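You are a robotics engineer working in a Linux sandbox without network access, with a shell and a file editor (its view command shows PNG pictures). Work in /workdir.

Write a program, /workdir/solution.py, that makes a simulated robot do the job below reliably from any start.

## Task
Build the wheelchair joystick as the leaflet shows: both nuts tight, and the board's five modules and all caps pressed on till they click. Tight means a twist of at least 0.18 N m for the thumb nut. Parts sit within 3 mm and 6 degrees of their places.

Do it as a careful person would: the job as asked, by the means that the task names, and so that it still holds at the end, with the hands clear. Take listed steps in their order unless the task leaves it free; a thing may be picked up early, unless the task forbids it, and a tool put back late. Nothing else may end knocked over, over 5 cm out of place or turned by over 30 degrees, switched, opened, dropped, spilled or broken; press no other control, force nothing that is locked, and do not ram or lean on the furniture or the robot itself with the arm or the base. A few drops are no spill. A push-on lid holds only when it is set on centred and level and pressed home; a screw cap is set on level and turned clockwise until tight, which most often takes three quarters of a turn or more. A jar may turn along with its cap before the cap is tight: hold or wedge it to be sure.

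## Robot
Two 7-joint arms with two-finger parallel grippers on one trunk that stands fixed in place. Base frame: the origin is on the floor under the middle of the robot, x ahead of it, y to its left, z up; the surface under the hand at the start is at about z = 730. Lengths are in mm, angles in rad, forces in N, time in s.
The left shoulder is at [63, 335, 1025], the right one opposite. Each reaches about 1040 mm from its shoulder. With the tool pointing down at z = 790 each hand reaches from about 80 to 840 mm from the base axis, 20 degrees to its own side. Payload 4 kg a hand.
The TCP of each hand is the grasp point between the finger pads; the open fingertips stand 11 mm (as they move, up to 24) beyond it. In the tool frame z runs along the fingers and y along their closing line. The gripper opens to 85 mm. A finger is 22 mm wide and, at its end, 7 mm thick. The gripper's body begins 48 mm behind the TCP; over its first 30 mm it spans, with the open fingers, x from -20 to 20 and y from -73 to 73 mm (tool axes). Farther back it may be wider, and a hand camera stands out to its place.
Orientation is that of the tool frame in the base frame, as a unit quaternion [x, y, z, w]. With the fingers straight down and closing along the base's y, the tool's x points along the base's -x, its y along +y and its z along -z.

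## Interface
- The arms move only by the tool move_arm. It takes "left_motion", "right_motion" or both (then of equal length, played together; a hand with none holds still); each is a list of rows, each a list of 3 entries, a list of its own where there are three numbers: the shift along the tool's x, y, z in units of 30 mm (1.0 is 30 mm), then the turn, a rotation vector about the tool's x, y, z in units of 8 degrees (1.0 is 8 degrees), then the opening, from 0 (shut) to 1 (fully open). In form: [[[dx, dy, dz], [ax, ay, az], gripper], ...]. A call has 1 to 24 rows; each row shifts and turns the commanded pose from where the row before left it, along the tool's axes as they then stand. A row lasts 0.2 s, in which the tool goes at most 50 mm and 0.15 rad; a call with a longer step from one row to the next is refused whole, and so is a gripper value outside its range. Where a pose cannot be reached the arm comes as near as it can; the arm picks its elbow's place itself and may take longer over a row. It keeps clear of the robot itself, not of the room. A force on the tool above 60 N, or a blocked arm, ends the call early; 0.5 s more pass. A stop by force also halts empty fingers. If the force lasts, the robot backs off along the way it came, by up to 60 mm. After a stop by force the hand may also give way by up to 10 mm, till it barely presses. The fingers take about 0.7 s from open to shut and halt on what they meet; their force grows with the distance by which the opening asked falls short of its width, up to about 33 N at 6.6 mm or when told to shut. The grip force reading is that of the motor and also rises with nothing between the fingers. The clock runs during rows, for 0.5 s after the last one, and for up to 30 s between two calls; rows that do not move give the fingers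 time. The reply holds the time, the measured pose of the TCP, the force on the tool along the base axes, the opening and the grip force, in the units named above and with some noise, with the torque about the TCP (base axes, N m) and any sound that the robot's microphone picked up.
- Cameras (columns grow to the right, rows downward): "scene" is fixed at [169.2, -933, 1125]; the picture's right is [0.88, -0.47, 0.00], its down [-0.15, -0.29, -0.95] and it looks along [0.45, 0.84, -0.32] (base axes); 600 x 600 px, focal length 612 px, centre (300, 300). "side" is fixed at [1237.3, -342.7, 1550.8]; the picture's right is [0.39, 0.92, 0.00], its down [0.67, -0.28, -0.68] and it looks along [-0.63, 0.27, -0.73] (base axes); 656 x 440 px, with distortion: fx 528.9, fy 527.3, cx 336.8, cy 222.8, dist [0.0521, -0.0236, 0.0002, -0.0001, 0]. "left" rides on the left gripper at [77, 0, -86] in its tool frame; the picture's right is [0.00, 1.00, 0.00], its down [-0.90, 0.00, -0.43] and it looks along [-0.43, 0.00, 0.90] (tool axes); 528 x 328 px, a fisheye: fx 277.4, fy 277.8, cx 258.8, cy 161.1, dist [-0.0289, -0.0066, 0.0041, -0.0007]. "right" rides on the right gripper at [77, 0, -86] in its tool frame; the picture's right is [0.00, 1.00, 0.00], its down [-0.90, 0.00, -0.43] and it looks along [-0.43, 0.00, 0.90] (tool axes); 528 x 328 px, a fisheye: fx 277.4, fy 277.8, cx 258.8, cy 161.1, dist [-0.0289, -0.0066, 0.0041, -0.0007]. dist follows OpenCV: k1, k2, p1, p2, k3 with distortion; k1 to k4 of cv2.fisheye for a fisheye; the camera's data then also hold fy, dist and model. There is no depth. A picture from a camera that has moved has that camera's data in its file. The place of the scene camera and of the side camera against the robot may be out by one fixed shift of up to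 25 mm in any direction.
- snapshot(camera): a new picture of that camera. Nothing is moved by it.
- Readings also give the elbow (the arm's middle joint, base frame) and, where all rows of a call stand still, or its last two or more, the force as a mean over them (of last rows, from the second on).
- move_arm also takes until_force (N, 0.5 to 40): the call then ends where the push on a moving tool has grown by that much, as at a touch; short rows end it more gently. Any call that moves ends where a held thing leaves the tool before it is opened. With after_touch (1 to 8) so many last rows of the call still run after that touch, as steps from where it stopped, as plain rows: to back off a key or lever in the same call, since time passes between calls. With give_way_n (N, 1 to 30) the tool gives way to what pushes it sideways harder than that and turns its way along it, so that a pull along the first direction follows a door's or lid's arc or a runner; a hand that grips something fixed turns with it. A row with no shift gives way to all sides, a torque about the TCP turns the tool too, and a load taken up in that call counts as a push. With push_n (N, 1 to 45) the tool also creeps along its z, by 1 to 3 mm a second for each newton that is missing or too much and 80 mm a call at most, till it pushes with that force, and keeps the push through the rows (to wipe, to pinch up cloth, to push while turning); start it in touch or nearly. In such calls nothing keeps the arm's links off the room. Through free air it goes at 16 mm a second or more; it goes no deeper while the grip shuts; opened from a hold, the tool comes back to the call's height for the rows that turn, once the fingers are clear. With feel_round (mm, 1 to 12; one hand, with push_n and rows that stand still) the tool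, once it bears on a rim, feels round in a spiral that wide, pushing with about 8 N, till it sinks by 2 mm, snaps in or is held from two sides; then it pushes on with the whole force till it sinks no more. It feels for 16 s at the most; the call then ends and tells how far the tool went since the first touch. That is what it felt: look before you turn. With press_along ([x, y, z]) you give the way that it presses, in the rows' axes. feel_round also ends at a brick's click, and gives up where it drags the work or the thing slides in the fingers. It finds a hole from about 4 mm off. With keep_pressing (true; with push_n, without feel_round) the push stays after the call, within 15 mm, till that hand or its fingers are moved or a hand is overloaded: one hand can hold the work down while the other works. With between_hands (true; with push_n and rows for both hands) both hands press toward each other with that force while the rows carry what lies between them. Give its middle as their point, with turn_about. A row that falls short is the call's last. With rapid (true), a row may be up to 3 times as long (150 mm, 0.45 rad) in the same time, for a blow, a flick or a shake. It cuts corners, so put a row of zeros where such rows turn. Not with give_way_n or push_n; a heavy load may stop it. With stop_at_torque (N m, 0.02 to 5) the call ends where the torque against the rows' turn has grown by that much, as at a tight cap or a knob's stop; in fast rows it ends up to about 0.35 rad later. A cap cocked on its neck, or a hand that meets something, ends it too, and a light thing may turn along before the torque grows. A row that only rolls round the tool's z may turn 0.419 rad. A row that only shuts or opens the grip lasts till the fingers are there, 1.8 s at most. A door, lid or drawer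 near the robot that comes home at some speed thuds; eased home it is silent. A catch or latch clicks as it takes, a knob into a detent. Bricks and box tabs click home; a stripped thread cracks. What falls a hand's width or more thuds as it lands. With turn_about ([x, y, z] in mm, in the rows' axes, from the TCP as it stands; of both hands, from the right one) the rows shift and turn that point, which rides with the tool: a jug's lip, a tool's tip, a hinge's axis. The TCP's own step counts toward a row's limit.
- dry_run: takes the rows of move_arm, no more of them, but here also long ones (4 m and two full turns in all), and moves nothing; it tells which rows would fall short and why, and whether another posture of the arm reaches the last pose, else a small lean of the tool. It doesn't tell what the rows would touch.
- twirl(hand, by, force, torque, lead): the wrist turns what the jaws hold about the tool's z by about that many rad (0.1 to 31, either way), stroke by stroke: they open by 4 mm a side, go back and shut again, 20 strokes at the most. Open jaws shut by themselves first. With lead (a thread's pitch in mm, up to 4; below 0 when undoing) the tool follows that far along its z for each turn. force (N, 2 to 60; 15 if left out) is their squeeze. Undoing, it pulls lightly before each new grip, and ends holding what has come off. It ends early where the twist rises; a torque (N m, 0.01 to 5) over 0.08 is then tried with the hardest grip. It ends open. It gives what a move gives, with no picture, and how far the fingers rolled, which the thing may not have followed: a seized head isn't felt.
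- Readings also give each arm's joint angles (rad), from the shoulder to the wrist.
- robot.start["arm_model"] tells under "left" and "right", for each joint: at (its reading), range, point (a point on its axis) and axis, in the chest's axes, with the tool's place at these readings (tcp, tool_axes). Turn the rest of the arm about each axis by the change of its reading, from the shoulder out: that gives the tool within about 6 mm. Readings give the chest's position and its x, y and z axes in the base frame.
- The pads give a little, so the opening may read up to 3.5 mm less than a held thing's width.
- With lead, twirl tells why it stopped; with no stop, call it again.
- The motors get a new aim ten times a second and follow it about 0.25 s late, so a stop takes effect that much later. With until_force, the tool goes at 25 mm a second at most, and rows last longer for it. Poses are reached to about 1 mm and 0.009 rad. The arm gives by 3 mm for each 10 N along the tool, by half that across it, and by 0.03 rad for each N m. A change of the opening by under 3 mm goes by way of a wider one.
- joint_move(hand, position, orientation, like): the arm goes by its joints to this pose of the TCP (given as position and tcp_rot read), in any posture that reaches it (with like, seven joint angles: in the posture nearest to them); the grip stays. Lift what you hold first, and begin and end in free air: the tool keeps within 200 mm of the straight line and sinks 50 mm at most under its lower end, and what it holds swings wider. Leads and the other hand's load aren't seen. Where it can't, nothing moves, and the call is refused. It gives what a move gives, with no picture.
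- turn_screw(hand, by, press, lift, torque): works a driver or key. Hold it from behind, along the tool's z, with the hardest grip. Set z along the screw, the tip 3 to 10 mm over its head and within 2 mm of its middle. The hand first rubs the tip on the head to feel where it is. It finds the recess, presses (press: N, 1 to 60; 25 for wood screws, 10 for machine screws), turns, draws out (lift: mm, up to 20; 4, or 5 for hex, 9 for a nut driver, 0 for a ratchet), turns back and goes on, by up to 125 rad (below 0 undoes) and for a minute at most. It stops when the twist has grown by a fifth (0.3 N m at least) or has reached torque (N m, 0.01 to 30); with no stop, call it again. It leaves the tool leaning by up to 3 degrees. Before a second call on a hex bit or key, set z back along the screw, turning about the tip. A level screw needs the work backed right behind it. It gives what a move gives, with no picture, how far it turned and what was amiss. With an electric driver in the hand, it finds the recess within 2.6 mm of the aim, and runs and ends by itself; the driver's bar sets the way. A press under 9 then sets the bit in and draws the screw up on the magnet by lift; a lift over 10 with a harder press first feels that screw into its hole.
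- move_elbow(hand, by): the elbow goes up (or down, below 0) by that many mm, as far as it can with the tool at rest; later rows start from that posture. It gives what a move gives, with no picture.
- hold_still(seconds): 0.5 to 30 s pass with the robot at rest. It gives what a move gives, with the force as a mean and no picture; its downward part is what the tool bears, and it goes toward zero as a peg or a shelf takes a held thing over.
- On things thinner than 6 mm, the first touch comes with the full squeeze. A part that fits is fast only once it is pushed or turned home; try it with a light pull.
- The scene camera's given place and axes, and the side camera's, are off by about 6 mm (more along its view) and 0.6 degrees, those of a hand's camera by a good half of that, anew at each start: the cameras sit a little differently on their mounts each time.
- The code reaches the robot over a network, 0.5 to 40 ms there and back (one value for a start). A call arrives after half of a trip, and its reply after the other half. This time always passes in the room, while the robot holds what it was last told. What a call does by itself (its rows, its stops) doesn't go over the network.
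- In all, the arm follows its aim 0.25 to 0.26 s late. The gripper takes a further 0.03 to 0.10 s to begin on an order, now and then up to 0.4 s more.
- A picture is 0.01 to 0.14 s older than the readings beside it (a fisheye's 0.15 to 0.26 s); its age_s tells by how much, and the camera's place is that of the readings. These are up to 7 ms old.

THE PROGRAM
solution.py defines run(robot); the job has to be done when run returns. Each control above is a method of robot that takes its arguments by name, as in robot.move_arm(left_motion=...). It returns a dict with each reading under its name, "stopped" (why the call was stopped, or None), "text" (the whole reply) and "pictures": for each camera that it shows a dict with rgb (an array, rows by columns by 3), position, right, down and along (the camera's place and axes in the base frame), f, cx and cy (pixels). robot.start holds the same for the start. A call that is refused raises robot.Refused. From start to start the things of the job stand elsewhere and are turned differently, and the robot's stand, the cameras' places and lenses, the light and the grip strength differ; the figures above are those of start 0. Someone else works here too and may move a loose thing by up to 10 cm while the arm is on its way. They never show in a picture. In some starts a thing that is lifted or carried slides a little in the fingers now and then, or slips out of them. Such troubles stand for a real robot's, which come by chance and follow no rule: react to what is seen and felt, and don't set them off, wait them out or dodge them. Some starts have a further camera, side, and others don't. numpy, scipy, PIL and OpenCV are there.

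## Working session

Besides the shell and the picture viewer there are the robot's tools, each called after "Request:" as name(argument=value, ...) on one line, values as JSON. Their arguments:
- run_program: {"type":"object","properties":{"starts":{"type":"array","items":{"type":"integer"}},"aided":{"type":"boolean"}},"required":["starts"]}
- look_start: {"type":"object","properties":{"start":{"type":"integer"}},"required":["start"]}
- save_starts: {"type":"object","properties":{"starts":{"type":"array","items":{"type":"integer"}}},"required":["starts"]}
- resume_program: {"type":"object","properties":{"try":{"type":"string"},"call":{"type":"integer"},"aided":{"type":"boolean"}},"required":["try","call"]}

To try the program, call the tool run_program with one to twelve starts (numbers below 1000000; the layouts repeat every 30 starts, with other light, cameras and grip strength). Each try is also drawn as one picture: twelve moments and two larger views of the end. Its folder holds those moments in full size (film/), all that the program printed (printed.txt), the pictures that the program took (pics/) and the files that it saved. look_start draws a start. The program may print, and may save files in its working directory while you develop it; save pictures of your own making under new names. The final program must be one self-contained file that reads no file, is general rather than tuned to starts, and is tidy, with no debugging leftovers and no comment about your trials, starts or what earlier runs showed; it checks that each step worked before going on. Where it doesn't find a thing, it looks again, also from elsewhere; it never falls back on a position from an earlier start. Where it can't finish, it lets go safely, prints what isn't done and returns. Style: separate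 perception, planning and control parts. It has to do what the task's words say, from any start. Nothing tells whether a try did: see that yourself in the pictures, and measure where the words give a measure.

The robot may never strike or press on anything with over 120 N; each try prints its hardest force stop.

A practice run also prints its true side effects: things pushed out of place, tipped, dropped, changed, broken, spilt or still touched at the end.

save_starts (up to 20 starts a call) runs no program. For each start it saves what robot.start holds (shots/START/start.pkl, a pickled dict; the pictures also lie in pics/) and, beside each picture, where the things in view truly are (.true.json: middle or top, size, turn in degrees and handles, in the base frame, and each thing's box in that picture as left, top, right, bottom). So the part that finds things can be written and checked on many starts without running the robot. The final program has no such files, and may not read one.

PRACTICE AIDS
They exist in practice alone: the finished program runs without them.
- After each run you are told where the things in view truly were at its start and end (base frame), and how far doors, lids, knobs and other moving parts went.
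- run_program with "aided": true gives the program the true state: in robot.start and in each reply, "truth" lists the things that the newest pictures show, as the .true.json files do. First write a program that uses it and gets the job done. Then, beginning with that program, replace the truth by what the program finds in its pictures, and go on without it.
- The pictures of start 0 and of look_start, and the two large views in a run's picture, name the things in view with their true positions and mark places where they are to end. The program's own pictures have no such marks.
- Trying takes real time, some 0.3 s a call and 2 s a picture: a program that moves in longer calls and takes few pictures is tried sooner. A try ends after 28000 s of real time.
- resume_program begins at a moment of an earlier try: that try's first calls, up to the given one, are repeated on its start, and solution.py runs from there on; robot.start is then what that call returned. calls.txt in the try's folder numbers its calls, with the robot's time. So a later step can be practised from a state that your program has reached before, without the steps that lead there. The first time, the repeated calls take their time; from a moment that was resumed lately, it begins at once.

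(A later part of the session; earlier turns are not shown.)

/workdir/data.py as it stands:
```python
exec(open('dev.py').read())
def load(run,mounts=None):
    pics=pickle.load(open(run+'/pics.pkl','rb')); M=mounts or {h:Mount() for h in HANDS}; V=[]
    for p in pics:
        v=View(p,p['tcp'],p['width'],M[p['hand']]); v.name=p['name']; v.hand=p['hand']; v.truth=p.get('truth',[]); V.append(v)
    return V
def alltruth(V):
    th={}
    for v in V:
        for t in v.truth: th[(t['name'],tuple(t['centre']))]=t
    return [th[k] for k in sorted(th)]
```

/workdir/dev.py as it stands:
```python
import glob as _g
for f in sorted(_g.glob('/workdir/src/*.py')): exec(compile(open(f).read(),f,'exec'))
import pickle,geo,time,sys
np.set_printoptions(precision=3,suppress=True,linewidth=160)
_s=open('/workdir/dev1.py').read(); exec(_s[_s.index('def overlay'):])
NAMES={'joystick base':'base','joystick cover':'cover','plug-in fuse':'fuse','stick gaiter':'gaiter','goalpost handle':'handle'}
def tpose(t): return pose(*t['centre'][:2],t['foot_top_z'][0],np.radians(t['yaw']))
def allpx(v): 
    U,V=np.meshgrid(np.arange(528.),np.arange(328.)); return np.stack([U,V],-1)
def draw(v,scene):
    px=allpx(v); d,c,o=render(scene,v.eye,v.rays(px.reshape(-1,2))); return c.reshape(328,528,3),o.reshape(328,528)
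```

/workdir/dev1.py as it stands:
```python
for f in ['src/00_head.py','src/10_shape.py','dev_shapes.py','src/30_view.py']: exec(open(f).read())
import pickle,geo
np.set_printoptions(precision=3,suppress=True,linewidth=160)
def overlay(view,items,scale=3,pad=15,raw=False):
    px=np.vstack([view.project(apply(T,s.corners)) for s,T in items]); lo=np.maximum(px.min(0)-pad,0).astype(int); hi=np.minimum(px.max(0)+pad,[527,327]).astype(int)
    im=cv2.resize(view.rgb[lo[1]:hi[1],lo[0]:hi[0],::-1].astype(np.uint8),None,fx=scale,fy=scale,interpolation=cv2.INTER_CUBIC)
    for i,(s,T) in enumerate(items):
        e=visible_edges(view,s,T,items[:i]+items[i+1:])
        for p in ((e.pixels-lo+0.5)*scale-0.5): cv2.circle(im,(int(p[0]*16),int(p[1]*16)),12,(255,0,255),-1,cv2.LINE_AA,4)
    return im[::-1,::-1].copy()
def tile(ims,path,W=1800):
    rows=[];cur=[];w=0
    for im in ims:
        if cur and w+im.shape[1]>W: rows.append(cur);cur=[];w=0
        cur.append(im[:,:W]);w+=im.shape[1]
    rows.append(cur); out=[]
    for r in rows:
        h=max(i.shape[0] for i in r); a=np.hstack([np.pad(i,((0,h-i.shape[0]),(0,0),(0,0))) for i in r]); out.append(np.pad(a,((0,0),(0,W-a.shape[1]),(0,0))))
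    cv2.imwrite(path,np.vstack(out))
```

```bash
cd /workdir; ls; wc -l src/*.py fake.py dev.py data.py
```

```text
brief.sh
data.py
dev.py
dev1.py
dev_shapes.py
ex1.py
ex2.py
ex3.py
exlib.py
exlib2.py
fake.py
geo.py
pics
runs
shots
show.py
solution.py
src
start0
t1.py
t10.py
t11.py
t12.py
t2.py
t3.py
t4.py
t5.py
t6.py
t7.py
t8.py
t9.py
tmp
   76 src/00_head.py
  160 src/10_shape.py
  214 src/20_parts.py
  126 src/30_view.py
  166 src/32_find.py
  179 src/34_measure.py
  301 src/50_plan.py
  123 src/60_control.py
  328 src/70_job.py
  100 fake.py
   11 dev.py
   11 data.py
 1795 total
```

```bash
cd /workdir; cat src/00_head.py src/10_shape.py src/20_parts.py
```

```text
"""Builds the wheelchair joystick of the leaflet with two arms and their hand cameras.

The file has five parts: the shapes of the things, perception (finds and measures them in
pictures), planning (grasps, free places, routes), control (moves the arms) and the job.
Lengths are in mm, angles in rad, forces in N. A pose is a 4 x 4 matrix in the base frame.
"""
import itertools
import math
from dataclasses import dataclass, replace
from functools import cached_property, lru_cache

import cv2
import numpy as np
from scipy import ndimage
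from scipy.optimize import linear_sum_assignment
from scipy.spatial.transform import Rotation

TABLE = 730.0
HANDS = ("left", "right")
UP = np.array([0.0, 0.0, 1.0])


# ======================================================================================
# Geometry
# ======================================================================================

def wrap(angle, period=2 * math.pi):
    return (angle + period / 2) % period - period / 2


def pose(x=0.0, y=0.0, z=0.0, yaw=0.0):
    c, s = math.cos(yaw), math.sin(yaw)
    return np.array([[c, -s, 0, x], [s, c, 0, y], [0, 0, 1, z], [0, 0, 0, 1.0]])


def rigid(shift=(0, 0, 0), turn=(0, 0, 0)):
    """The pose with this shift and this rotation vector."""
    T = np.eye(4)
    T[:3, :3] = cv2.Rodrigues(np.asarray(turn, float))[0]
    T[:3, 3] = shift
    return T


def inverse(T):
    out = np.eye(4)
    out[:3, :3] = T[:3, :3].T
    out[:3, 3] = -T[:3, :3].T @ T[:3, 3]
    return out


def apply(T, points):
    return np.asarray(points, float) @ T[:3, :3].T + T[:3, 3]


def shifted(T, shift):
    out = T.copy()
    out[:3, 3] += shift
    return out


def turn_of(T):
    return Rotation.from_matrix(T[:3, :3]).as_rotvec()


def yaw_of(T):
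    return math.atan2(T[1, 0], T[0, 0])


def lean_of(T):
    return math.acos(min(1.0, max(-1.0, T[2, 2])))


def unit(v):
    return v / (np.linalg.norm(v, axis=-1, keepdims=True) + 1e-12)


# ======================================================================================
# Shapes: boxes and turned profiles, in a frame at the middle of each thing's foot
# ======================================================================================

def hit_boxes(boxes, eye, rays):
    """Distance (nan for a miss) and normal where each ray meets its box."""
    t = ((boxes - eye) / rays[:, None]).T
    near, far = np.minimum(t[:, 0], t[:, 1]), np.maximum(t[:, 0], t[:, 1])
    enter = np.maximum(np.maximum(near[0], near[1]), near[2])
    leave = np.minimum(np.minimum(far[0], far[1]), far[2])
    return np.where(enter < leave, enter, np.nan), (near == enter).T


def hit_rings(rings, eye, rays):
    """Distance (nan for a miss) and normal where each ray meets its slice of a cone."""
    (x, y, r0, z0, r1, z1), (dx, dy, dz) = rings.T, rays.T
    z1 = np.where(z0 == z1, z0 + np.abs(r1 - r0) / 500, z1)
    ex, ey, slope = eye[0] - x, eye[1] - y, (r1 - r0) / (z1 - z0)
    r = r0 + slope * (eye[2] - z0)
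    a, b = dx * dx + dy * dy - (slope * dz) ** 2 + 1e-12, ex * dx + ey * dy - r * slope * dz
    square = b * b - a * (ex * ex + ey * ey - r * r)
    roots = (np.array([[-1.0], [1.0]]) * np.sqrt(np.where(square > 0, square, np.nan)) - b) / a
    heights = eye[2] + roots * dz
    t = np.fmin(*np.where((heights - z0) * (heights - z1) <= 0, roots, np.nan))
    return t, np.column_stack([ex + t * dx, ey + t * dy, -slope * (r + slope * t * dz)])


class Shape:
    """A rigid thing as coloured boxes and rings, which can be ray traced and has edges."""

    def __init__(self, spacing=1.6):
        self.spacing = spacing
        self.blocks, self.slices, self.lines, self.circles = [], [], [], []

    def block(self, x, y, z, colour):
        """A box without edges of its own; x, y and z are pairs of limits."""
        self.blocks.append((np.array([x, y, z], float).T, colour))
        return self

    def outline(self, x, y, z):
        corners = np.array([(x[0], y[0], z), (x[1], y[0], z), (x[1], y[1], z), (x[0], y[1], z)], float)
        self.lines += [corners[[i - 1, i]] for i in range(4)]
        return self

    def cage(self, x, y, z):
        self.lines += [np.array([(a, b, z[0]), (a, b, z[1])], float) for a in x for b in y]
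        return self.outline(x, y, z[0]).outline(x, y, z[1])

    def box(self, x, y, z, colour):
        return self.block(x, y, z, colour).cage(x, y, z)

    def label(self, x, y, z, colour):
        return self.block(x, y, (z - 0.1, z + 0.05), colour).outline(x, y, z + 0.05)

    def frame(self, x, y, z, wall, colour):
        """Four walls round the opening x by y, with a lead-in at the top."""
        xo, yo = (x[0] - wall, x[1] + wall), (y[0] - wall, y[1] + wall)
        throat = z[1] - 1.5
        for thick, zs in ((wall, (z[0], throat)), (wall / 3, (throat, z[1]))):
            for side in (0, 1):
                inward = thick if side == 0 else -thick
                self.block(sorted((xo[side], xo[side] + inward)), yo, zs, colour)
                self.block(xo, sorted((yo[side], yo[side] + inward)), zs, colour)
        return self.cage(xo, yo, z).outline(x, y, z[0]).outline(x, y, throat)

    def turned(self, x, y, profile, colour):
        """A surface round the vertical through (x, y); the profile lists (radius, height)."""
        self.slices += [(np.array([x, y, *a, *b], float), colour) for a, b in zip(profile, profile[1:])]
        self.circles += [np.array([x, y, z, r], float) for r, z in profile if r > 0]
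        return self

    def spot(self, x, y, radius, z, colour):
        return self.turned(x, y, [(radius, z + 0.08), (0, z + 0.08)], colour)

    def joined(self, other, shift):
        """A new shape of this one and the other, shifted."""
        both, (x, y, z) = Shape(self.spacing), shift
        both.blocks = self.blocks + [(box + shift, colour) for box, colour in other.blocks]
        both.slices = self.slices + [(ring + (x, y, 0, z, 0, z), colour) for ring, colour in other.slices]
        both.lines = self.lines + [line + shift for line in other.lines]
        both.circles = self.circles + [circle + (x, y, z, 0) for circle in other.circles]
        return both.finish()

    def finish(self):
        self.boxes = np.array([box for box, _ in self.blocks]).reshape(-1, 2, 3)
        self.rings = np.array([ring for ring, _ in self.slices]).reshape(-1, 6)
        self.colours = np.array([colour for _, colour in self.blocks + self.slices], float)
        x, y, r0, z0, r1, z1 = self.rings.T
        outer = np.maximum(r0, r1)
        self.centres = np.vstack([self.boxes.mean(1), np.c_[x, y, (z0 + z1) / 2]])
        self.halves = np.vstack([(self.boxes[:, 1] - self.boxes[:, 0]) / 2, np.c_[outer, 0 * x, abs(z1 - z0) / 2]])
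        points, tangents = [], []
        for a, b in self.lines:
            count = int(np.clip(np.linalg.norm(b - a) / self.spacing, 2, 60))
            points.append(a + np.outer((np.arange(count) + 0.5) / count, b - a))
            tangents.append(np.tile(unit(b - a), (count, 1)))
        for x, y, z, r in self.circles:
            angles = np.linspace(0, 2 * math.pi, int(np.clip(6.3 * r / self.spacing, 10, 60)), False)
            c, s = np.cos(angles), np.sin(angles)
            points.append(np.c_[x + r * c, y + r * s, np.full_like(c, z)])
            tangents.append(np.c_[-s, c, 0 * c])
        self.points, self.tangents = np.vstack(points), np.vstack(tangents)
        self.low, self.high = self.points.min(0), self.points.max(0)
        self.corners = np.array(list(itertools.product(*zip(self.low, self.high))))
        self.middle = (self.low + self.high) / 2
        self.radius = np.linalg.norm(self.points - self.middle, axis=1).max() + 1
        return self

    def edges(self, eye):
        """Points and directions of the creases and of the outlines as seen from eye."""
        points, tangents = [self.points], [self.tangents]
        for x, y, r0, z0, r1, z1 in self.rings:
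            if abs(z1 - z0) < 3.5:
                continue
            away = math.hypot(eye[0] - x, eye[1] - y)
            cosine = (r0 + (r1 - r0) * (eye[2] - z0) / (z1 - z0)) / max(away, 1e-6)
            if abs(cosine) > 0.97:
                continue
            share = np.linspace(0, 1, int(np.clip(abs(z1 - z0) / self.spacing, 2, 20)) + 2)[1:-1]
            for side in (-1, 1):
                angle = math.atan2(eye[1] - y, eye[0] - x) + side * math.acos(cosine)
                a, b = (np.array([x + r * math.cos(angle), y + r * math.sin(angle), z])
                        for r, z in ((r0, z0), (r1, z1)))
                points.append(a + np.outer(share, b - a))
                tangents.append(np.tile(unit(b - a), (len(share), 1)))
        return np.vstack(points), np.vstack(tangents)

    def trace(self, eye, rays):
        """The rays from eye that meet the shape, with the distance, colour and normal of the first hit."""
        towards = self.centres - eye
        piece, ray = np.nonzero((towards @ rays.T) ** 2 > (towards ** 2 - self.halves ** 2).sum(1)[:, None])
        along, count = rays[ray] + 1e-12, np.searchsorted(piece, len(self.boxes))
        distance, normal = map(np.concatenate, zip(
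            hit_boxes(self.boxes[piece[:count]], eye, along[:count]),
            hit_rings(self.rings[piece[count:] - len(self.boxes)], eye, along[count:])))
        depth = np.full(len(rays), np.inf)
        hits = np.flatnonzero(distance > 0)
        np.minimum.at(depth, ray[hits], distance[hits])
        first = hits[distance[hits] == depth[ray[hits]]]
        facing = -np.sign((normal[first] * along[first]).sum(1, keepdims=True))
        return ray[first], distance[first], self.colours[piece[first]], unit(normal[first]) * facing

    def distance(self, points, most):
        """How near the nearest of the points comes to the shape, up to most; rings count as solid."""
        points = points[((points > self.low - most) & (points < self.high + most)).all(1)]
        if not len(points):
            return most
        x, y, z = np.abs(points.T[:, None] - self.centres.T[:, :, None])
        rings = slice(len(self.boxes), None)
        x[rings], y[rings] = np.hypot(x[rings], y[rings]), 0
        outside = sum(np.maximum(d - half[:, None], 0) ** 2 for d, half in zip((x, y, z), self.halves.T))
        return min(most, math.sqrt(outside.min()))


def gap(a, at_a, b, at_b, most):
    """The distance between two shapes at their poses, up to most; zero if they meet."""
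    a_in_b = inverse(at_b) @ at_a
    if np.linalg.norm(np.maximum(np.abs(apply(a_in_b, a.middle) - b.middle) - b.high + b.middle, 0)) > a.radius + most:
        return most
    return min(b.distance(apply(a_in_b, a.points), most), a.distance(apply(inverse(a_in_b), b.points), most))
# ======================================================================================
# The parts of the joystick, the other things on the table, and the robot's hand
# ======================================================================================

TABLE_TOP = np.array([200.0, 194.0, 174.0])
STEEL, GREY, DARK, BLACK = (222, 225, 227), (146, 148, 151), (95, 97, 100), (70, 71, 71)
WHITE, LABEL, HOLE, SHADE = (242, 244, 240), (225, 225, 228), (28, 25, 18), (45, 45, 40)
RED, ORANGE, YELLOW, BRASS = (196, 74, 70), (238, 135, 68), (242, 215, 82), (230, 198, 108)
GREEN, LACQUER, LIGHT_GREEN = (78, 172, 104), (83, 129, 96), (165, 210, 182)
BLUE, WOOD = (84, 116, 186), (196, 152, 108)

STICK_X, STUD_X, BOARD_X = -55.0, 102.0, 32.0
LEAFLET_WIDTH, LEAFLET_HEIGHT, LEAFLET_LEAN = 420.0, 297.0, 0.4
CAP_PLACES = {"blue": (36, 15, BLUE), "red": (64, 15, RED), "green": (36, -15, GREEN), "yellow": (64, -15, YELLOW)}


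def span(size, middle=0.0):
    return middle - size / 2, middle + size / 2


def base_shape():
    shape = Shape().box(span(239.6), span(59.6), (2, 10), STEEL)
    shape.frame(span(37.4, STICK_X), span(37.4), (10, 18.5), 2.7, BLACK)
    for x in (-STUD_X, STUD_X):
        shape.turned(x, 0, [(6.8, 10), (6.8, 43.3), (4, 43.3), (4, 59), (2.8, 61), (0, 61)], STEEL)
    for x in (-23, 85):
        for y in (-16.4, 16.4):
            shape.turned(x, y, [(4.3, 10), (4.3, 17.8), (0, 17.8)], BRASS)
        shape.turned(x, -16.4, [(1.9, 17.8), (1.9, 25), (0, 25)], STEEL)
    return shape


def board_shape():
    shape = Shape().box(span(122), span(46), (0, 2.5), LACQUER)
    for x, length, width, colour in ((-36, 23, 33, BLACK), (-10, 17.1, 25.1, BLUE), (36, 9.1, 22, RED),
                                     (51.5, 9.1, 19.1, WHITE)):
        shape.frame(span(length, x), span(width), (2.5, 7.6), 2.2, colour)
    return shape.turned(15, 0, [(12.8, 2.5), (12.8, 7.6), (10.6, 6.1), (10.6, 2.5)], YELLOW)


def cover_shape():
    shape = Shape().box(span(239.6), span(59.6), (0, 37), DARK).label(span(26, -4), span(36), 37, SHADE)
    shape.spot(STICK_X, 0, 15, 37, SHADE).spot(-STUD_X, 0, 4.7, 37, HOLE).spot(STUD_X, 0, 4.7, 37, HOLE)
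    for x, y, _ in CAP_PLACES.values():
        shape.turned(x, y, [(2.9, 37), (2.9, 43.5), (2, 45), (0, 45)], WHITE)
    return shape


def stick_shape():
    return Shape().box(span(35.7), span(35.7), (0, 21), GREY).turned(
        0, 0, [(5, 21), (5, 70), (3.4, 70), (3.4, 92), (2, 94), (0, 94)], STEEL)


def module_shape(size, colour, label, label_colour=LABEL):
    return Shape().box(span(size[0]), span(size[1]), (0, size[2]), colour).label(
        span(label[0]), span(label[1]), size[2], label_colour)


def handle_shape():
    shape = Shape().box(span(26), span(85), (0, 12), ORANGE).spot(0, 0, 4, 12, (80, 35, 18))
    for y in (-38, 38):
        shape.box(span(26), span(9, y), (12, 36), ORANGE)
    return shape


def round_shape(profile, colour, hole=0.0, hole_colour=HOLE):
    shape = Shape().turned(0, 0, profile + [(hole, profile[-1][1])], colour)
    return shape.spot(0, 0, hole, profile[-1][1], hole_colour) if hole else shape


def nut_shape():
    return Shape().turned(0, 0, [(12.7, 0), (12.7, 13.6), (7, 13.6)], BLACK).turned(
        0, 0, [(7, 13.6), (4.7, 13.6)], BRASS).spot(0, 0, 4.7, 13.6, HOLE)


def rest_shape():
    """The wooden rest on which the circuit board lies at first."""
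    shape = Shape().box(span(67), span(12), (0, 7), WOOD)
    for x in (-39, 39):
        shape.box(span(11, x), span(70), (0, 14), WOOD)
    return shape


def leaflet_shape():
    """The leaflet with the stand behind it, in the frame of the leaning sheet."""
    return Shape(7).box((-3, 110), span(LEAFLET_WIDTH + 10), (0, LEAFLET_HEIGHT + 5), WHITE)


@dataclass(eq=False)
class Thing:
    """Something on the table. Its pose is where it is believed to be, or None if that is unknown."""
    name: str
    shape: Shape
    period: float = 2 * math.pi     # the turn after which it looks the same; 0 if it is round
    floors: tuple = (0.0,)          # the heights above the table at which it may lie
    pose: np.ndarray = None
    last_place: np.ndarray = None

    def __post_init__(self):
        self.shape.finish()

    def repeat(self, T):
        """The turn about the vertical after which it looks the same when it lies as in T."""
        return self.period if abs(T[2, 2]) > 0.9 else 2 * math.pi

    def equivalents(self, T):
        """The poses that come to the same as T."""
        return [T @ pose(yaw=yaw) for yaw in np.arange(0, 6.28, self.period or math.pi / 12)]

    def lose(self):
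        self.last_place, self.pose = self.last_place if self.pose is None else self.pose[:3, 3], None


@dataclass(eq=False)
class Part(Thing):
    """A part of the joystick, with the way in which it is gripped and fitted."""
    seat: np.ndarray = None         # its place in the frame of the base
    carrier: str = None             # the part that guides it, if that is not the base
    width: float = 0.0              # its size between the fingers
    grip: tuple = (0.0, 2.0)        # x and z of the fingertips in its own frame
    across: float = 0.0             # the yaw of the tool in its own frame, or that plus pi
    clicks: bool = False
    thread: float = 0.0             # how far it is screwed down
    fitted: bool = False


def make_parts():
    """The parts in the order of the leaflet."""
    half, quarter, on_stick = math.pi, math.pi / 2, dict(carrier="stick unit")
    parts = [
        Part("base", base_shape(), seat=pose(), width=60, grip=(0, 2.5)),
        Part("stick unit", stick_shape(), quarter, seat=pose(STICK_X, 0, 10.2), width=10, grip=(0, 30)),
        Part("centring cone", round_shape([(12, 0), (12, 8.7), (9, 12.7)], WHITE, 5.5, (90, 89, 86)), 0,
             seat=pose(STICK_X, 0, 31.8), width=23.6, **on_stick),
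        Part("circuit board", board_shape(), floors=(14, 0), seat=pose(BOARD_X, 0, 18.2), width=46, grip=(0, -4))]
    for name, shape, period, x, width, grip in (
            ("buzzer", round_shape([(9.9, 0), (9.9, 15.8)], YELLOW, 1.7), 0, 15, 20, (0, 7.5)),
            ("fuse", module_shape((7.7, 20.6, 19), RED, (4.8, 12.7)), half, 36, 20.8, (0, 8)),
            ("radio module", module_shape((7.7, 17.7, 20.7), WHITE, (4.8, 11)), half, 51.5, 18, (3, 8)),
            ("display", module_shape((21.8, 31.8, 28), BLACK, (11.7, 24.6), LIGHT_GREEN), half, -36, 32, (0, 12)),
            ("relay", module_shape((15.8, 23.7, 18.7), BLUE, (9.8, 14.4)), half, -10, 24, (0, 8))):
        parts.append(Part(name, shape, period, seat=pose(BOARD_X + x, 0, 21.1), carrier="circuit board",
                          width=width, grip=grip, clicks=True))
    parts.append(Part("cover", cover_shape(), seat=pose(0, 0, 10.4), width=60, grip=(5, 17)))
    for name, x in (("first thumb nut", STUD_X), ("second thumb nut", -STUD_X)):
        parts.append(Part(name, nut_shape(), 0, seat=pose(x, 0, 47.5), width=25.3, thread=8))
    for name, (x, y, colour) in CAP_PLACES.items():
        parts.append(Part(name + " cap", round_shape([(8.9, 0), (8.9, 12), (7.5, 14)], colour), 0,
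                          seat=pose(x, y, 48.5), carrier="cover", width=17.8, clicks=True))
    return parts + [
        Part("gaiter", round_shape([(24, 0), (24, 3), (18, 3), (8.5, 31)], BLACK, 5.7, (10, 10, 10)), 0,
             seat=pose(STICK_X, 0, 47.6), width=36.2, grip=(0, 4.5), **on_stick),
        Part("gaiter ring", Shape().turned(0, 0, [(27, 0), (27, 11), (20, 11), (20, 0)], WHITE), 0,
             seat=pose(STICK_X, 0, 50.7), width=54, **on_stick),
        Part("handle", handle_shape(), half, seat=pose(STICK_X, 0, 80.6), width=26, across=quarter, **on_stick),
        Part("handle cap", round_shape([(9.8, 0), (9.8, 15.7), (8.3, 18)], BLACK), 0, seat=pose(STICK_X, 0, 93.3),
             width=20, grip=(0, 4), clicks=True, **on_stick)]


class Scene:
    """What is believed about the things on the table. Fitted parts belong to the shape of the base."""

    def __init__(self):
        self.parts = make_parts()
        self.base, self.bare_base = self.parts[0], self.parts[0].shape
        self.rest = Thing("board rest", rest_shape(), math.pi)
        self.leaflet = Thing("leaflet", leaflet_shape())
        self.area = None            # a polygon inside which there is known to be table

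    def part(self, name):
        return next(part for part in self.parts if part.name == name)

    def loose(self):
        return [part for part in self.parts if not part.fitted]

    def shapes(self, *but):
        """The shape and the pose of all that is known to be there."""
        return [(thing.shape, thing.pose) for thing in (*self.loose(), self.rest, self.leaflet)
                if thing.pose is not None and thing not in but]

    def assembly(self, but):
        """The base and what is fitted to it, piece by piece."""
        return [(self.bare_base, self.base.pose)] + [
            (part.shape, self.base.pose @ part.seat) for part in self.parts if part.fitted and part is not but]

    def attach(self, part):
        part.fitted, part.pose = True, None
        self.base.shape = self.base.shape.joined(part.shape, part.seat[:3, 3])


def finger_tip(opening):
    """How far the fingertips stand beyond the TCP; their links swing on an arc."""
    return math.sqrt(57.15 ** 2 - (opening / 2 - 4.9) ** 2) - 32.4


@lru_cache(maxsize=None)
def hand_shape(opening, margin=0.0):
    """The fingers, their links and the palm in the tool frame, grown by margin."""
    shape, half, tip = Shape(4), opening / 2, finger_tip(opening)
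    pieces = [(11, half, half + 7.5, tip - 14, tip), (11, half, half + 12, tip - 37, tip - 14),
              (14, half + 8, half + 22, tip - 46, tip - 32), (20, half - 2, half + 20, tip - 52, tip - 37),
              (14, half + 8, half + 32, tip - 58, tip - 42), (20, 0, half / 2 + 40, -95, -52)]
    for depth, inner, outer, back, front in pieces:
        for side in (-1, 1):
            shape.box(span(2 * (depth + margin)), sorted((side * (inner - margin), side * (outer + margin))),
                      (back - margin, front + margin), BLACK)
    return shape.finish()


@lru_cache(maxsize=None)
def wrist_shape():
    """What lies behind the palm in the tool frame: the camera, the gripper's body and the wrist."""
    return Shape(8).box((20, 100), span(44), (-125, -70), BLACK).turned(
        0, 0, [(44, -78), (44, -160), (50, -160), (50, -260), (60, -260), (60, -360)], BLACK).finish()
```

```bash
cd /workdir; cat src/30_view.py src/32_find.py
```

```text
# ======================================================================================
# Perception: pictures, and what a scene of shapes would look like in them
# ======================================================================================

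CAMERA_PLACE = np.array([77.0, 0.0, -86.0])
CAMERA_AXES = np.array([[0, -0.9026, -0.4305], [1, 0, 0], [0, -0.4305, 0.9026]])
HUES = np.array([[0.707, 0.408], [-0.707, 0.408], [0.0, -0.816]])


def render(scene, eye, rays):
    """Distance, colour and index into scene (a list of shape and pose; -1: table) along rays."""
    depth = np.where(rays[:, 2] < -1e-3, (TABLE - eye[2]) / np.minimum(rays[:, 2], -1e-3), 1e5) + 0.01
    colour, owner = np.tile(TABLE_TOP, (len(rays), 1)), np.full(len(rays), -1)
    for index, (shape, T) in enumerate(scene):
        towards = apply(T, shape.middle) - eye
        near = np.flatnonzero(towards @ towards - (rays @ towards) ** 2 < shape.radius ** 2)
        if len(near):
            hit, distance, paint, normal = shape.trace(apply(inverse(T), eye), rays[near] @ T[:3, :3])
            first = distance < depth[near[hit]]
            light = 0.6 + 0.4 * (normal[first] @ T[2, :3])
            hit = near[hit[first]]
            depth[hit], colour[hit], owner[hit] = distance[first], paint[first] * light[:, None], index
    return depth, colour, owner


def features(colours):
    """Colours, as shares of the table's, turned into brightness and two hues that are zero on the table."""
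    level = colours.mean(-1, keepdims=True)
    hue = 5 * (colours @ HUES) / (level + 0.25)
    hue /= 1 + np.linalg.norm(hue, axis=-1, keepdims=True)
    return np.concatenate([level - 1, hue], -1).astype(np.float32)


def blur(image, sigma):
    return cv2.GaussianBlur(image.astype(np.float32), (0, 0), sigma)


class Mount:
    """Where a hand camera sits on its tool; refined by calibration."""

    def __init__(self):
        self.pose = np.eye(4)
        self.pose[:3, :3], self.pose[:3, 3] = Rotation.from_matrix(CAMERA_AXES).as_matrix(), CAMERA_PLACE


class View:
    """One picture of a hand camera, with the pose and the opening of its tool, and what that carries."""

    def __init__(self, picture, position, opening, mount, load=()):
        self.rgb = picture["rgb"].astype(np.float32)
        self.focal = np.array([picture["f"], picture["fy"]])
        self.centre = np.array([picture["cx"], picture["cy"]])
        self.distortion = np.array(picture["dist"], float)
        axes = np.column_stack([picture["right"], picture["down"], picture["along"]])
        self.tool = np.eye(4)
        self.tool[:3, :3] = Rotation.from_matrix(axes @ CAMERA_AXES.T).as_matrix()
        self.tool[:3, 3] = position
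        self.opening, self.mount = opening, mount
        self.carried = [(shape, self.tool @ hold) for shape, hold in load]

    @property
    def pose(self):
        return self.tool @ self.mount.pose

    @property
    def eye(self):
        return self.pose[:3, 3]

    def _bend(self, angle):
        return angle * np.polyval(np.r_[self.distortion[::-1], 1.0], angle * angle)

    def pixels(self, local):
        """Pixels of points that are given in the camera's own frame."""
        across = np.hypot(local[..., 0], local[..., 1]) + 1e-9
        scale = self._bend(np.minimum(np.arctan2(across, local[..., 2]), 1.5)) / across
        return local[..., :2] * scale[..., None] * self.focal + self.centre

    def project(self, points):
        return self.pixels(apply(inverse(self.pose), points))

    def rays(self, pixels):
        plane = (np.asarray(pixels, float) - self.centre) / self.focal
        bent = np.linalg.norm(plane, axis=-1, keepdims=True) + 1e-9
        angles = np.linspace(0, 1.5, 300)
        angle = np.interp(bent, self._bend(angles), angles)
        return np.concatenate([plane / bent * np.sin(angle), np.cos(angle)], -1) @ self.pose[:3, :3].T

    def sample(self, image, pixels):
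        grid = np.ascontiguousarray(pixels, np.float32).reshape(len(pixels), -1, 2)
        values = cv2.remap(image, grid, None, cv2.INTER_CUBIC, borderMode=cv2.BORDER_CONSTANT)
        return values.reshape(pixels.shape[:-1] + image.shape[2:])

    def shows(self, pixels):
        """Whether pixels lie inside the picture and its dark corners, and not on the hand."""
        return self.sample(self.unmasked, pixels) > 0.9

    @cached_property
    def unmasked(self):
        rows, columns = self.rgb.shape[:2]
        pixels = np.stack(np.meshgrid(np.arange(0.5, columns, 2), np.arange(0.5, rows, 2)), -1)
        hand = [(hand_shape(round(self.opening), 2.0), self.tool)]
        free = render(hand, self.eye, self.rays(pixels).reshape(-1, 3))[2].reshape(pixels.shape[:2]) < 0
        free &= np.linalg.norm(pixels - self.centre, axis=-1) < 268
        free[[0, -1]] = free[:, [0, -1]] = False
        return cv2.resize(free.astype(np.float32), (columns, rows))

    @cached_property
    def features(self):
        return features(self.rgb / self.backdrop())

    def backdrop(self):
        """What the picture would look like with nothing but bare table in it."""
        smooth = blur(self.rgb, 1.5)
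        level = smooth.mean(-1) + 1
        tint = smooth / level[..., None]
        red, green, blue = np.moveaxis(smooth, -1, 0)
        creamy = (self.unmasked > 0.9) & (red > 0.94 * green) & (red < 1.2 * green) & (blue > 0.76 * green)
        creamy &= (blue < 0.95 * np.maximum(red, green)) & (level > 90)
        if creamy.sum() < 2000:
            creamy = self.unmasked > 0.9
        bright = creamy & (level >= np.median(level[creamy]))
        table_tint, table_level = np.median(tint[bright], 0), np.median(level[bright])
        bare = (np.linalg.norm(tint - table_tint, axis=-1) < 0.035) & (level > 0.6 * table_level)
        bare &= self.unmasked > 0.9
        light = (blur(level * bare, 16) + 0.02 * table_level) / (blur(bare, 16) + 0.02)
        return light[..., None] * table_tint
# ======================================================================================
# Perception: finding things on the table
# ======================================================================================

SEEN = 0.78     # the likeness from which a thing counts as seen


def correlate(image, template):
    return cv2.matchTemplate(np.ascontiguousarray(image, np.float32), np.ascontiguousarray(template, np.float32),
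                             cv2.TM_CCORR)


def likeness(picture, valid, template, support, least=0.7):
    """For every shift of template over picture, how alike the two are on support: 1 is the same."""
    picture, energy = picture * valid[..., None], (template ** 2).sum(-1)
    expected = np.maximum(correlate(valid, energy), least * energy.sum())
    return 2 * correlate(picture, template) / (correlate((picture ** 2).sum(-1), support) + expected + 1e-6)


def template_of(shape, T, eye, points, cell, softness):
    """The features of shape at T on a grid of points, and the cells on it or close to it."""
    _, colour, owner = render([(shape, T)], eye, unit(points - eye).reshape(-1, 3))
    colour, covered = (colour / TABLE_TOP).reshape(points.shape), (owner == 0).reshape(points.shape[:2])
    shadow = np.where(covered, 1, 1 - 0.3 * blur(covered, 3 / cell))
    near = ndimage.distance_transform_edt(~covered) < 1.5 + 3.5 / cell
    return features(blur(colour * shadow[..., None], softness)), near


def grid(middle, cell, half_x, half_y):
    x, y = np.meshgrid(np.arange(-half_x, half_x + 1), np.arange(-half_y, half_y + 1), indexing="ij")
    return middle + cell * np.stack([x, y, 0 * x], -1)


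def summit(scores):
    """The index of the highest score, to a fraction of a cell."""
    i, j = np.unravel_index(scores.argmax(), scores.shape)
    padded = np.pad(scores, 1, mode="reflect")
    lines = padded[i:i + 3, j + 1], padded[i + 1, j:j + 3]
    return np.array([i, j]) + [0.5 * (a - c) / min(a - 2 * b + c, -1e-6) for a, b, c in lines]


def match(view, shape, poses, reach, others=()):
    """The likeness and the pose, of the poses shifted by up to reach, at which view shows shape best."""
    middle, eye = np.mean([apply(T, shape.middle) for T in poses], 0), view.eye
    pixel = np.linalg.norm(middle - eye) / view.focal[0]
    cell = max(pixel, shape.radius / 55)
    outline = np.vstack([apply(T, shape.points[::5]) for T in poses]) - eye
    extent = np.abs(eye + outline * (middle[2] - eye[2]) / np.minimum(outline[:, 2:], -20) - middle).max(0)
    slack = math.ceil(reach / cell)
    points = grid(middle, cell, *(np.minimum((extent[:2] + 4) / cell, 110).astype(int) + 3 + slack))
    pixels = view.project(points)
    valid = view.shows(pixels)
    if not valid.any():
        return 0.0, poses[0]
    hidden = render([*others, *view.carried], eye, unit(points - eye).reshape(-1, 3))[2].reshape(valid.shape) >= 0
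    valid &= ~ndimage.binary_dilation(hidden, iterations=2)
    picture, best = view.sample(view.features, pixels), (0.0, poses[0])
    for T in poses:
        template, support = template_of(shape, T, eye, points[slack:-slack, slack:-slack], cell, 0.9 * pixel / cell)
        scores = likeness(picture, valid, template, support, 0.3 if shape.radius > 100 else 0.6)
        if scores.max() > best[0]:
            best = float(scores.max()), shifted(T, [*(summit(scores) - slack) * cell, 0])
    return best


def turned_about_middle(shape, T, angles):
    pivot = pose(*apply(T, shape.middle))
    return [pivot @ pose(yaw=angle) @ inverse(pivot) @ T for angle in angles]


def yaw_step(shape):
    return float(np.clip(4.5 / shape.radius, 0.05, 0.4))


class Map:
    """The table from above, put together from the steepest of several views of each place."""

    CELL = 2.5

    def __init__(self, views, middle, half_size):
        self.points = grid(np.array([*middle[:2], TABLE + 10]), self.CELL, *(int(h / self.CELL) for h in half_size))
        self.views, self.picture = views, np.zeros(self.points.shape, np.float32)
        self.source, steepest = np.full(self.points.shape[:2], -1), np.full(self.points.shape[:2], 0.4)
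        for index, view in enumerate(views):
            pixels, steepness = view.project(self.points), unit(view.eye - self.points)[..., 2]
            better = view.shows(pixels) & (steepness > steepest)
            self.picture[better] = view.sample(view.features, pixels)[better]
            self.source[better], steepest[better] = index, steepness[better]
        self.valid = self.source >= 0

    def blank(self, shapes):
        """Takes things that are known out of the map."""
        for index, view in enumerate(self.views):
            own = np.nonzero(self.source == index)
            covered = render([*shapes, *view.carried], view.eye, unit(self.points[own] - view.eye))[2] >= 0
            self.valid[own[0][covered], own[1][covered]] = False

    def candidates(self, thing, stance, count):
        """The poses at which the map looks most like the thing, lying in that stance."""
        shape, half = thing.shape, int(thing.shape.radius / self.CELL) + 4
        stance = shifted(stance, [*-apply(stance, shape.middle)[:2], TABLE])
        poses = [pose(yaw=yaw) @ stance for yaw in np.arange(0, thing.repeat(stance) or 1e-3, 1.5 * yaw_step(shape))]
        points, eye = grid(np.array([0, 0, TABLE]), self.CELL, half, half), np.array([0, 0, 5000.0])
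        picture, valid = np.pad(self.picture, ((half, half), (half, half), (0, 0))), np.pad(self.valid, half)
        scores = np.array([likeness(picture, valid, *template_of(shape, T, eye, points, self.CELL, 0.7)) for T in poses])
        best = scores.max(0)
        peaks = np.argwhere((best == ndimage.maximum_filter(best, 9)) & (best > 0.25))
        found = []
        for i, j in sorted(peaks, key=lambda peak: -best[tuple(peak)])[:count]:
            found.append(shifted(poses[scores[:, i, j].argmax()], [*self.points[i, j, :2], 0]))
        return found

    def leaflet(self):
        """The pose of the leaflet: a printed band of its width, with bare table before and beside its foot."""
        printed = np.where(self.valid, np.minimum(np.linalg.norm(self.picture, axis=-1) / 0.16, 1), 0.5)
        points, printed, best = grid(np.zeros(3), 2 * self.CELL, 56, 56), blur(printed, 1)[::2, ::2], (-1, None)
        for yaw in np.arange(-0.9, 0.9, 0.02):
            behind, beside, _ = np.moveaxis(apply(pose(yaw=-yaw), points), -1, 0)
            within, strip = np.abs(beside) < LEAFLET_WIDTH / 2, np.abs(beside) < LEAFLET_WIDTH / 2 + 35
            regions = ((1, within & (behind > 0) & (behind < 110)), (-0.7, within & (behind < 0) & (behind > -25)),
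                       (-0.3, strip & ~within & (behind > 0) & (behind < 60)))
            scores = correlate(np.pad(printed, 56, constant_values=0.5), sum(w * r / r.sum() for w, r in regions))
            if scores.max() > best[0]:
                x, y = self.points[0, 0, :2] + 2 * self.CELL * summit(scores)
                best = scores.max(), pose(x, y, TABLE, yaw) @ rigid(turn=(0, LEAFLET_LEAN, 0))
        return best[1]


def steepest_views(views, point, count):
    seen = [view for view in views if view.shows(view.project(point[None]))[0]]
    return sorted(seen, key=lambda view: unit(point - view.eye)[2])[:count]


def examine(views, thing, T, others):
    """The likeness and the pose of a thing near the rough pose T, from the two best of the views."""
    repeat, step = thing.repeat(T), yaw_step(thing.shape)
    angles = [flip + turn for flip in ((0, math.pi) if repeat > 4 else (0,))
              for turn in ((-step, 0, step) if repeat else (0,))]
    poses = turned_about_middle(thing.shape, T, angles)
    matches = [match(view, thing.shape, poses, 8 + 0.25 * thing.shape.radius, others)
               for view in steepest_views(views, apply(T, thing.shape.middle), 2)]
    return max(matches, key=lambda found: found[0], default=(0.0, T))


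def search(table, scene, wanted):
    """Gives poses to those of the wanted things that the map shows: the large ones first, then the rest."""
    wanted = sorted(wanted, key=lambda thing: -thing.shape.radius)
    small = [thing for thing in wanted if thing.shape.radius < 40]
    for group in [[thing] for thing in wanted if thing not in small] + [small] * bool(small):
        known = scene.shapes()
        table.blank(known)
        places, guesses = [], {}
        for row, thing in enumerate(group):
            for T in (T for floor in thing.floors for T in table.candidates(thing, pose(z=floor), 4)):
                score, T = examine(table.views, thing, T, known)
                middle = apply(T, thing.shape.middle)[:2]
                column = next((i for i, place in enumerate(places) if math.dist(place, middle) < 15), len(places))
                places += [middle] * (column == len(places))
                if score > guesses.get((row, column), (SEEN,))[0]:
                    guesses[row, column] = score, T
        scores = np.zeros((len(group), len(places)))
        for key, (score, _) in guesses.items():
            scores[key] = score - SEEN + 0.05
        for row, column in zip(*linear_sum_assignment(scores, maximize=True)):
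            if (row, column) in guesses:
                group[row].pose = guesses[row, column][1]
```

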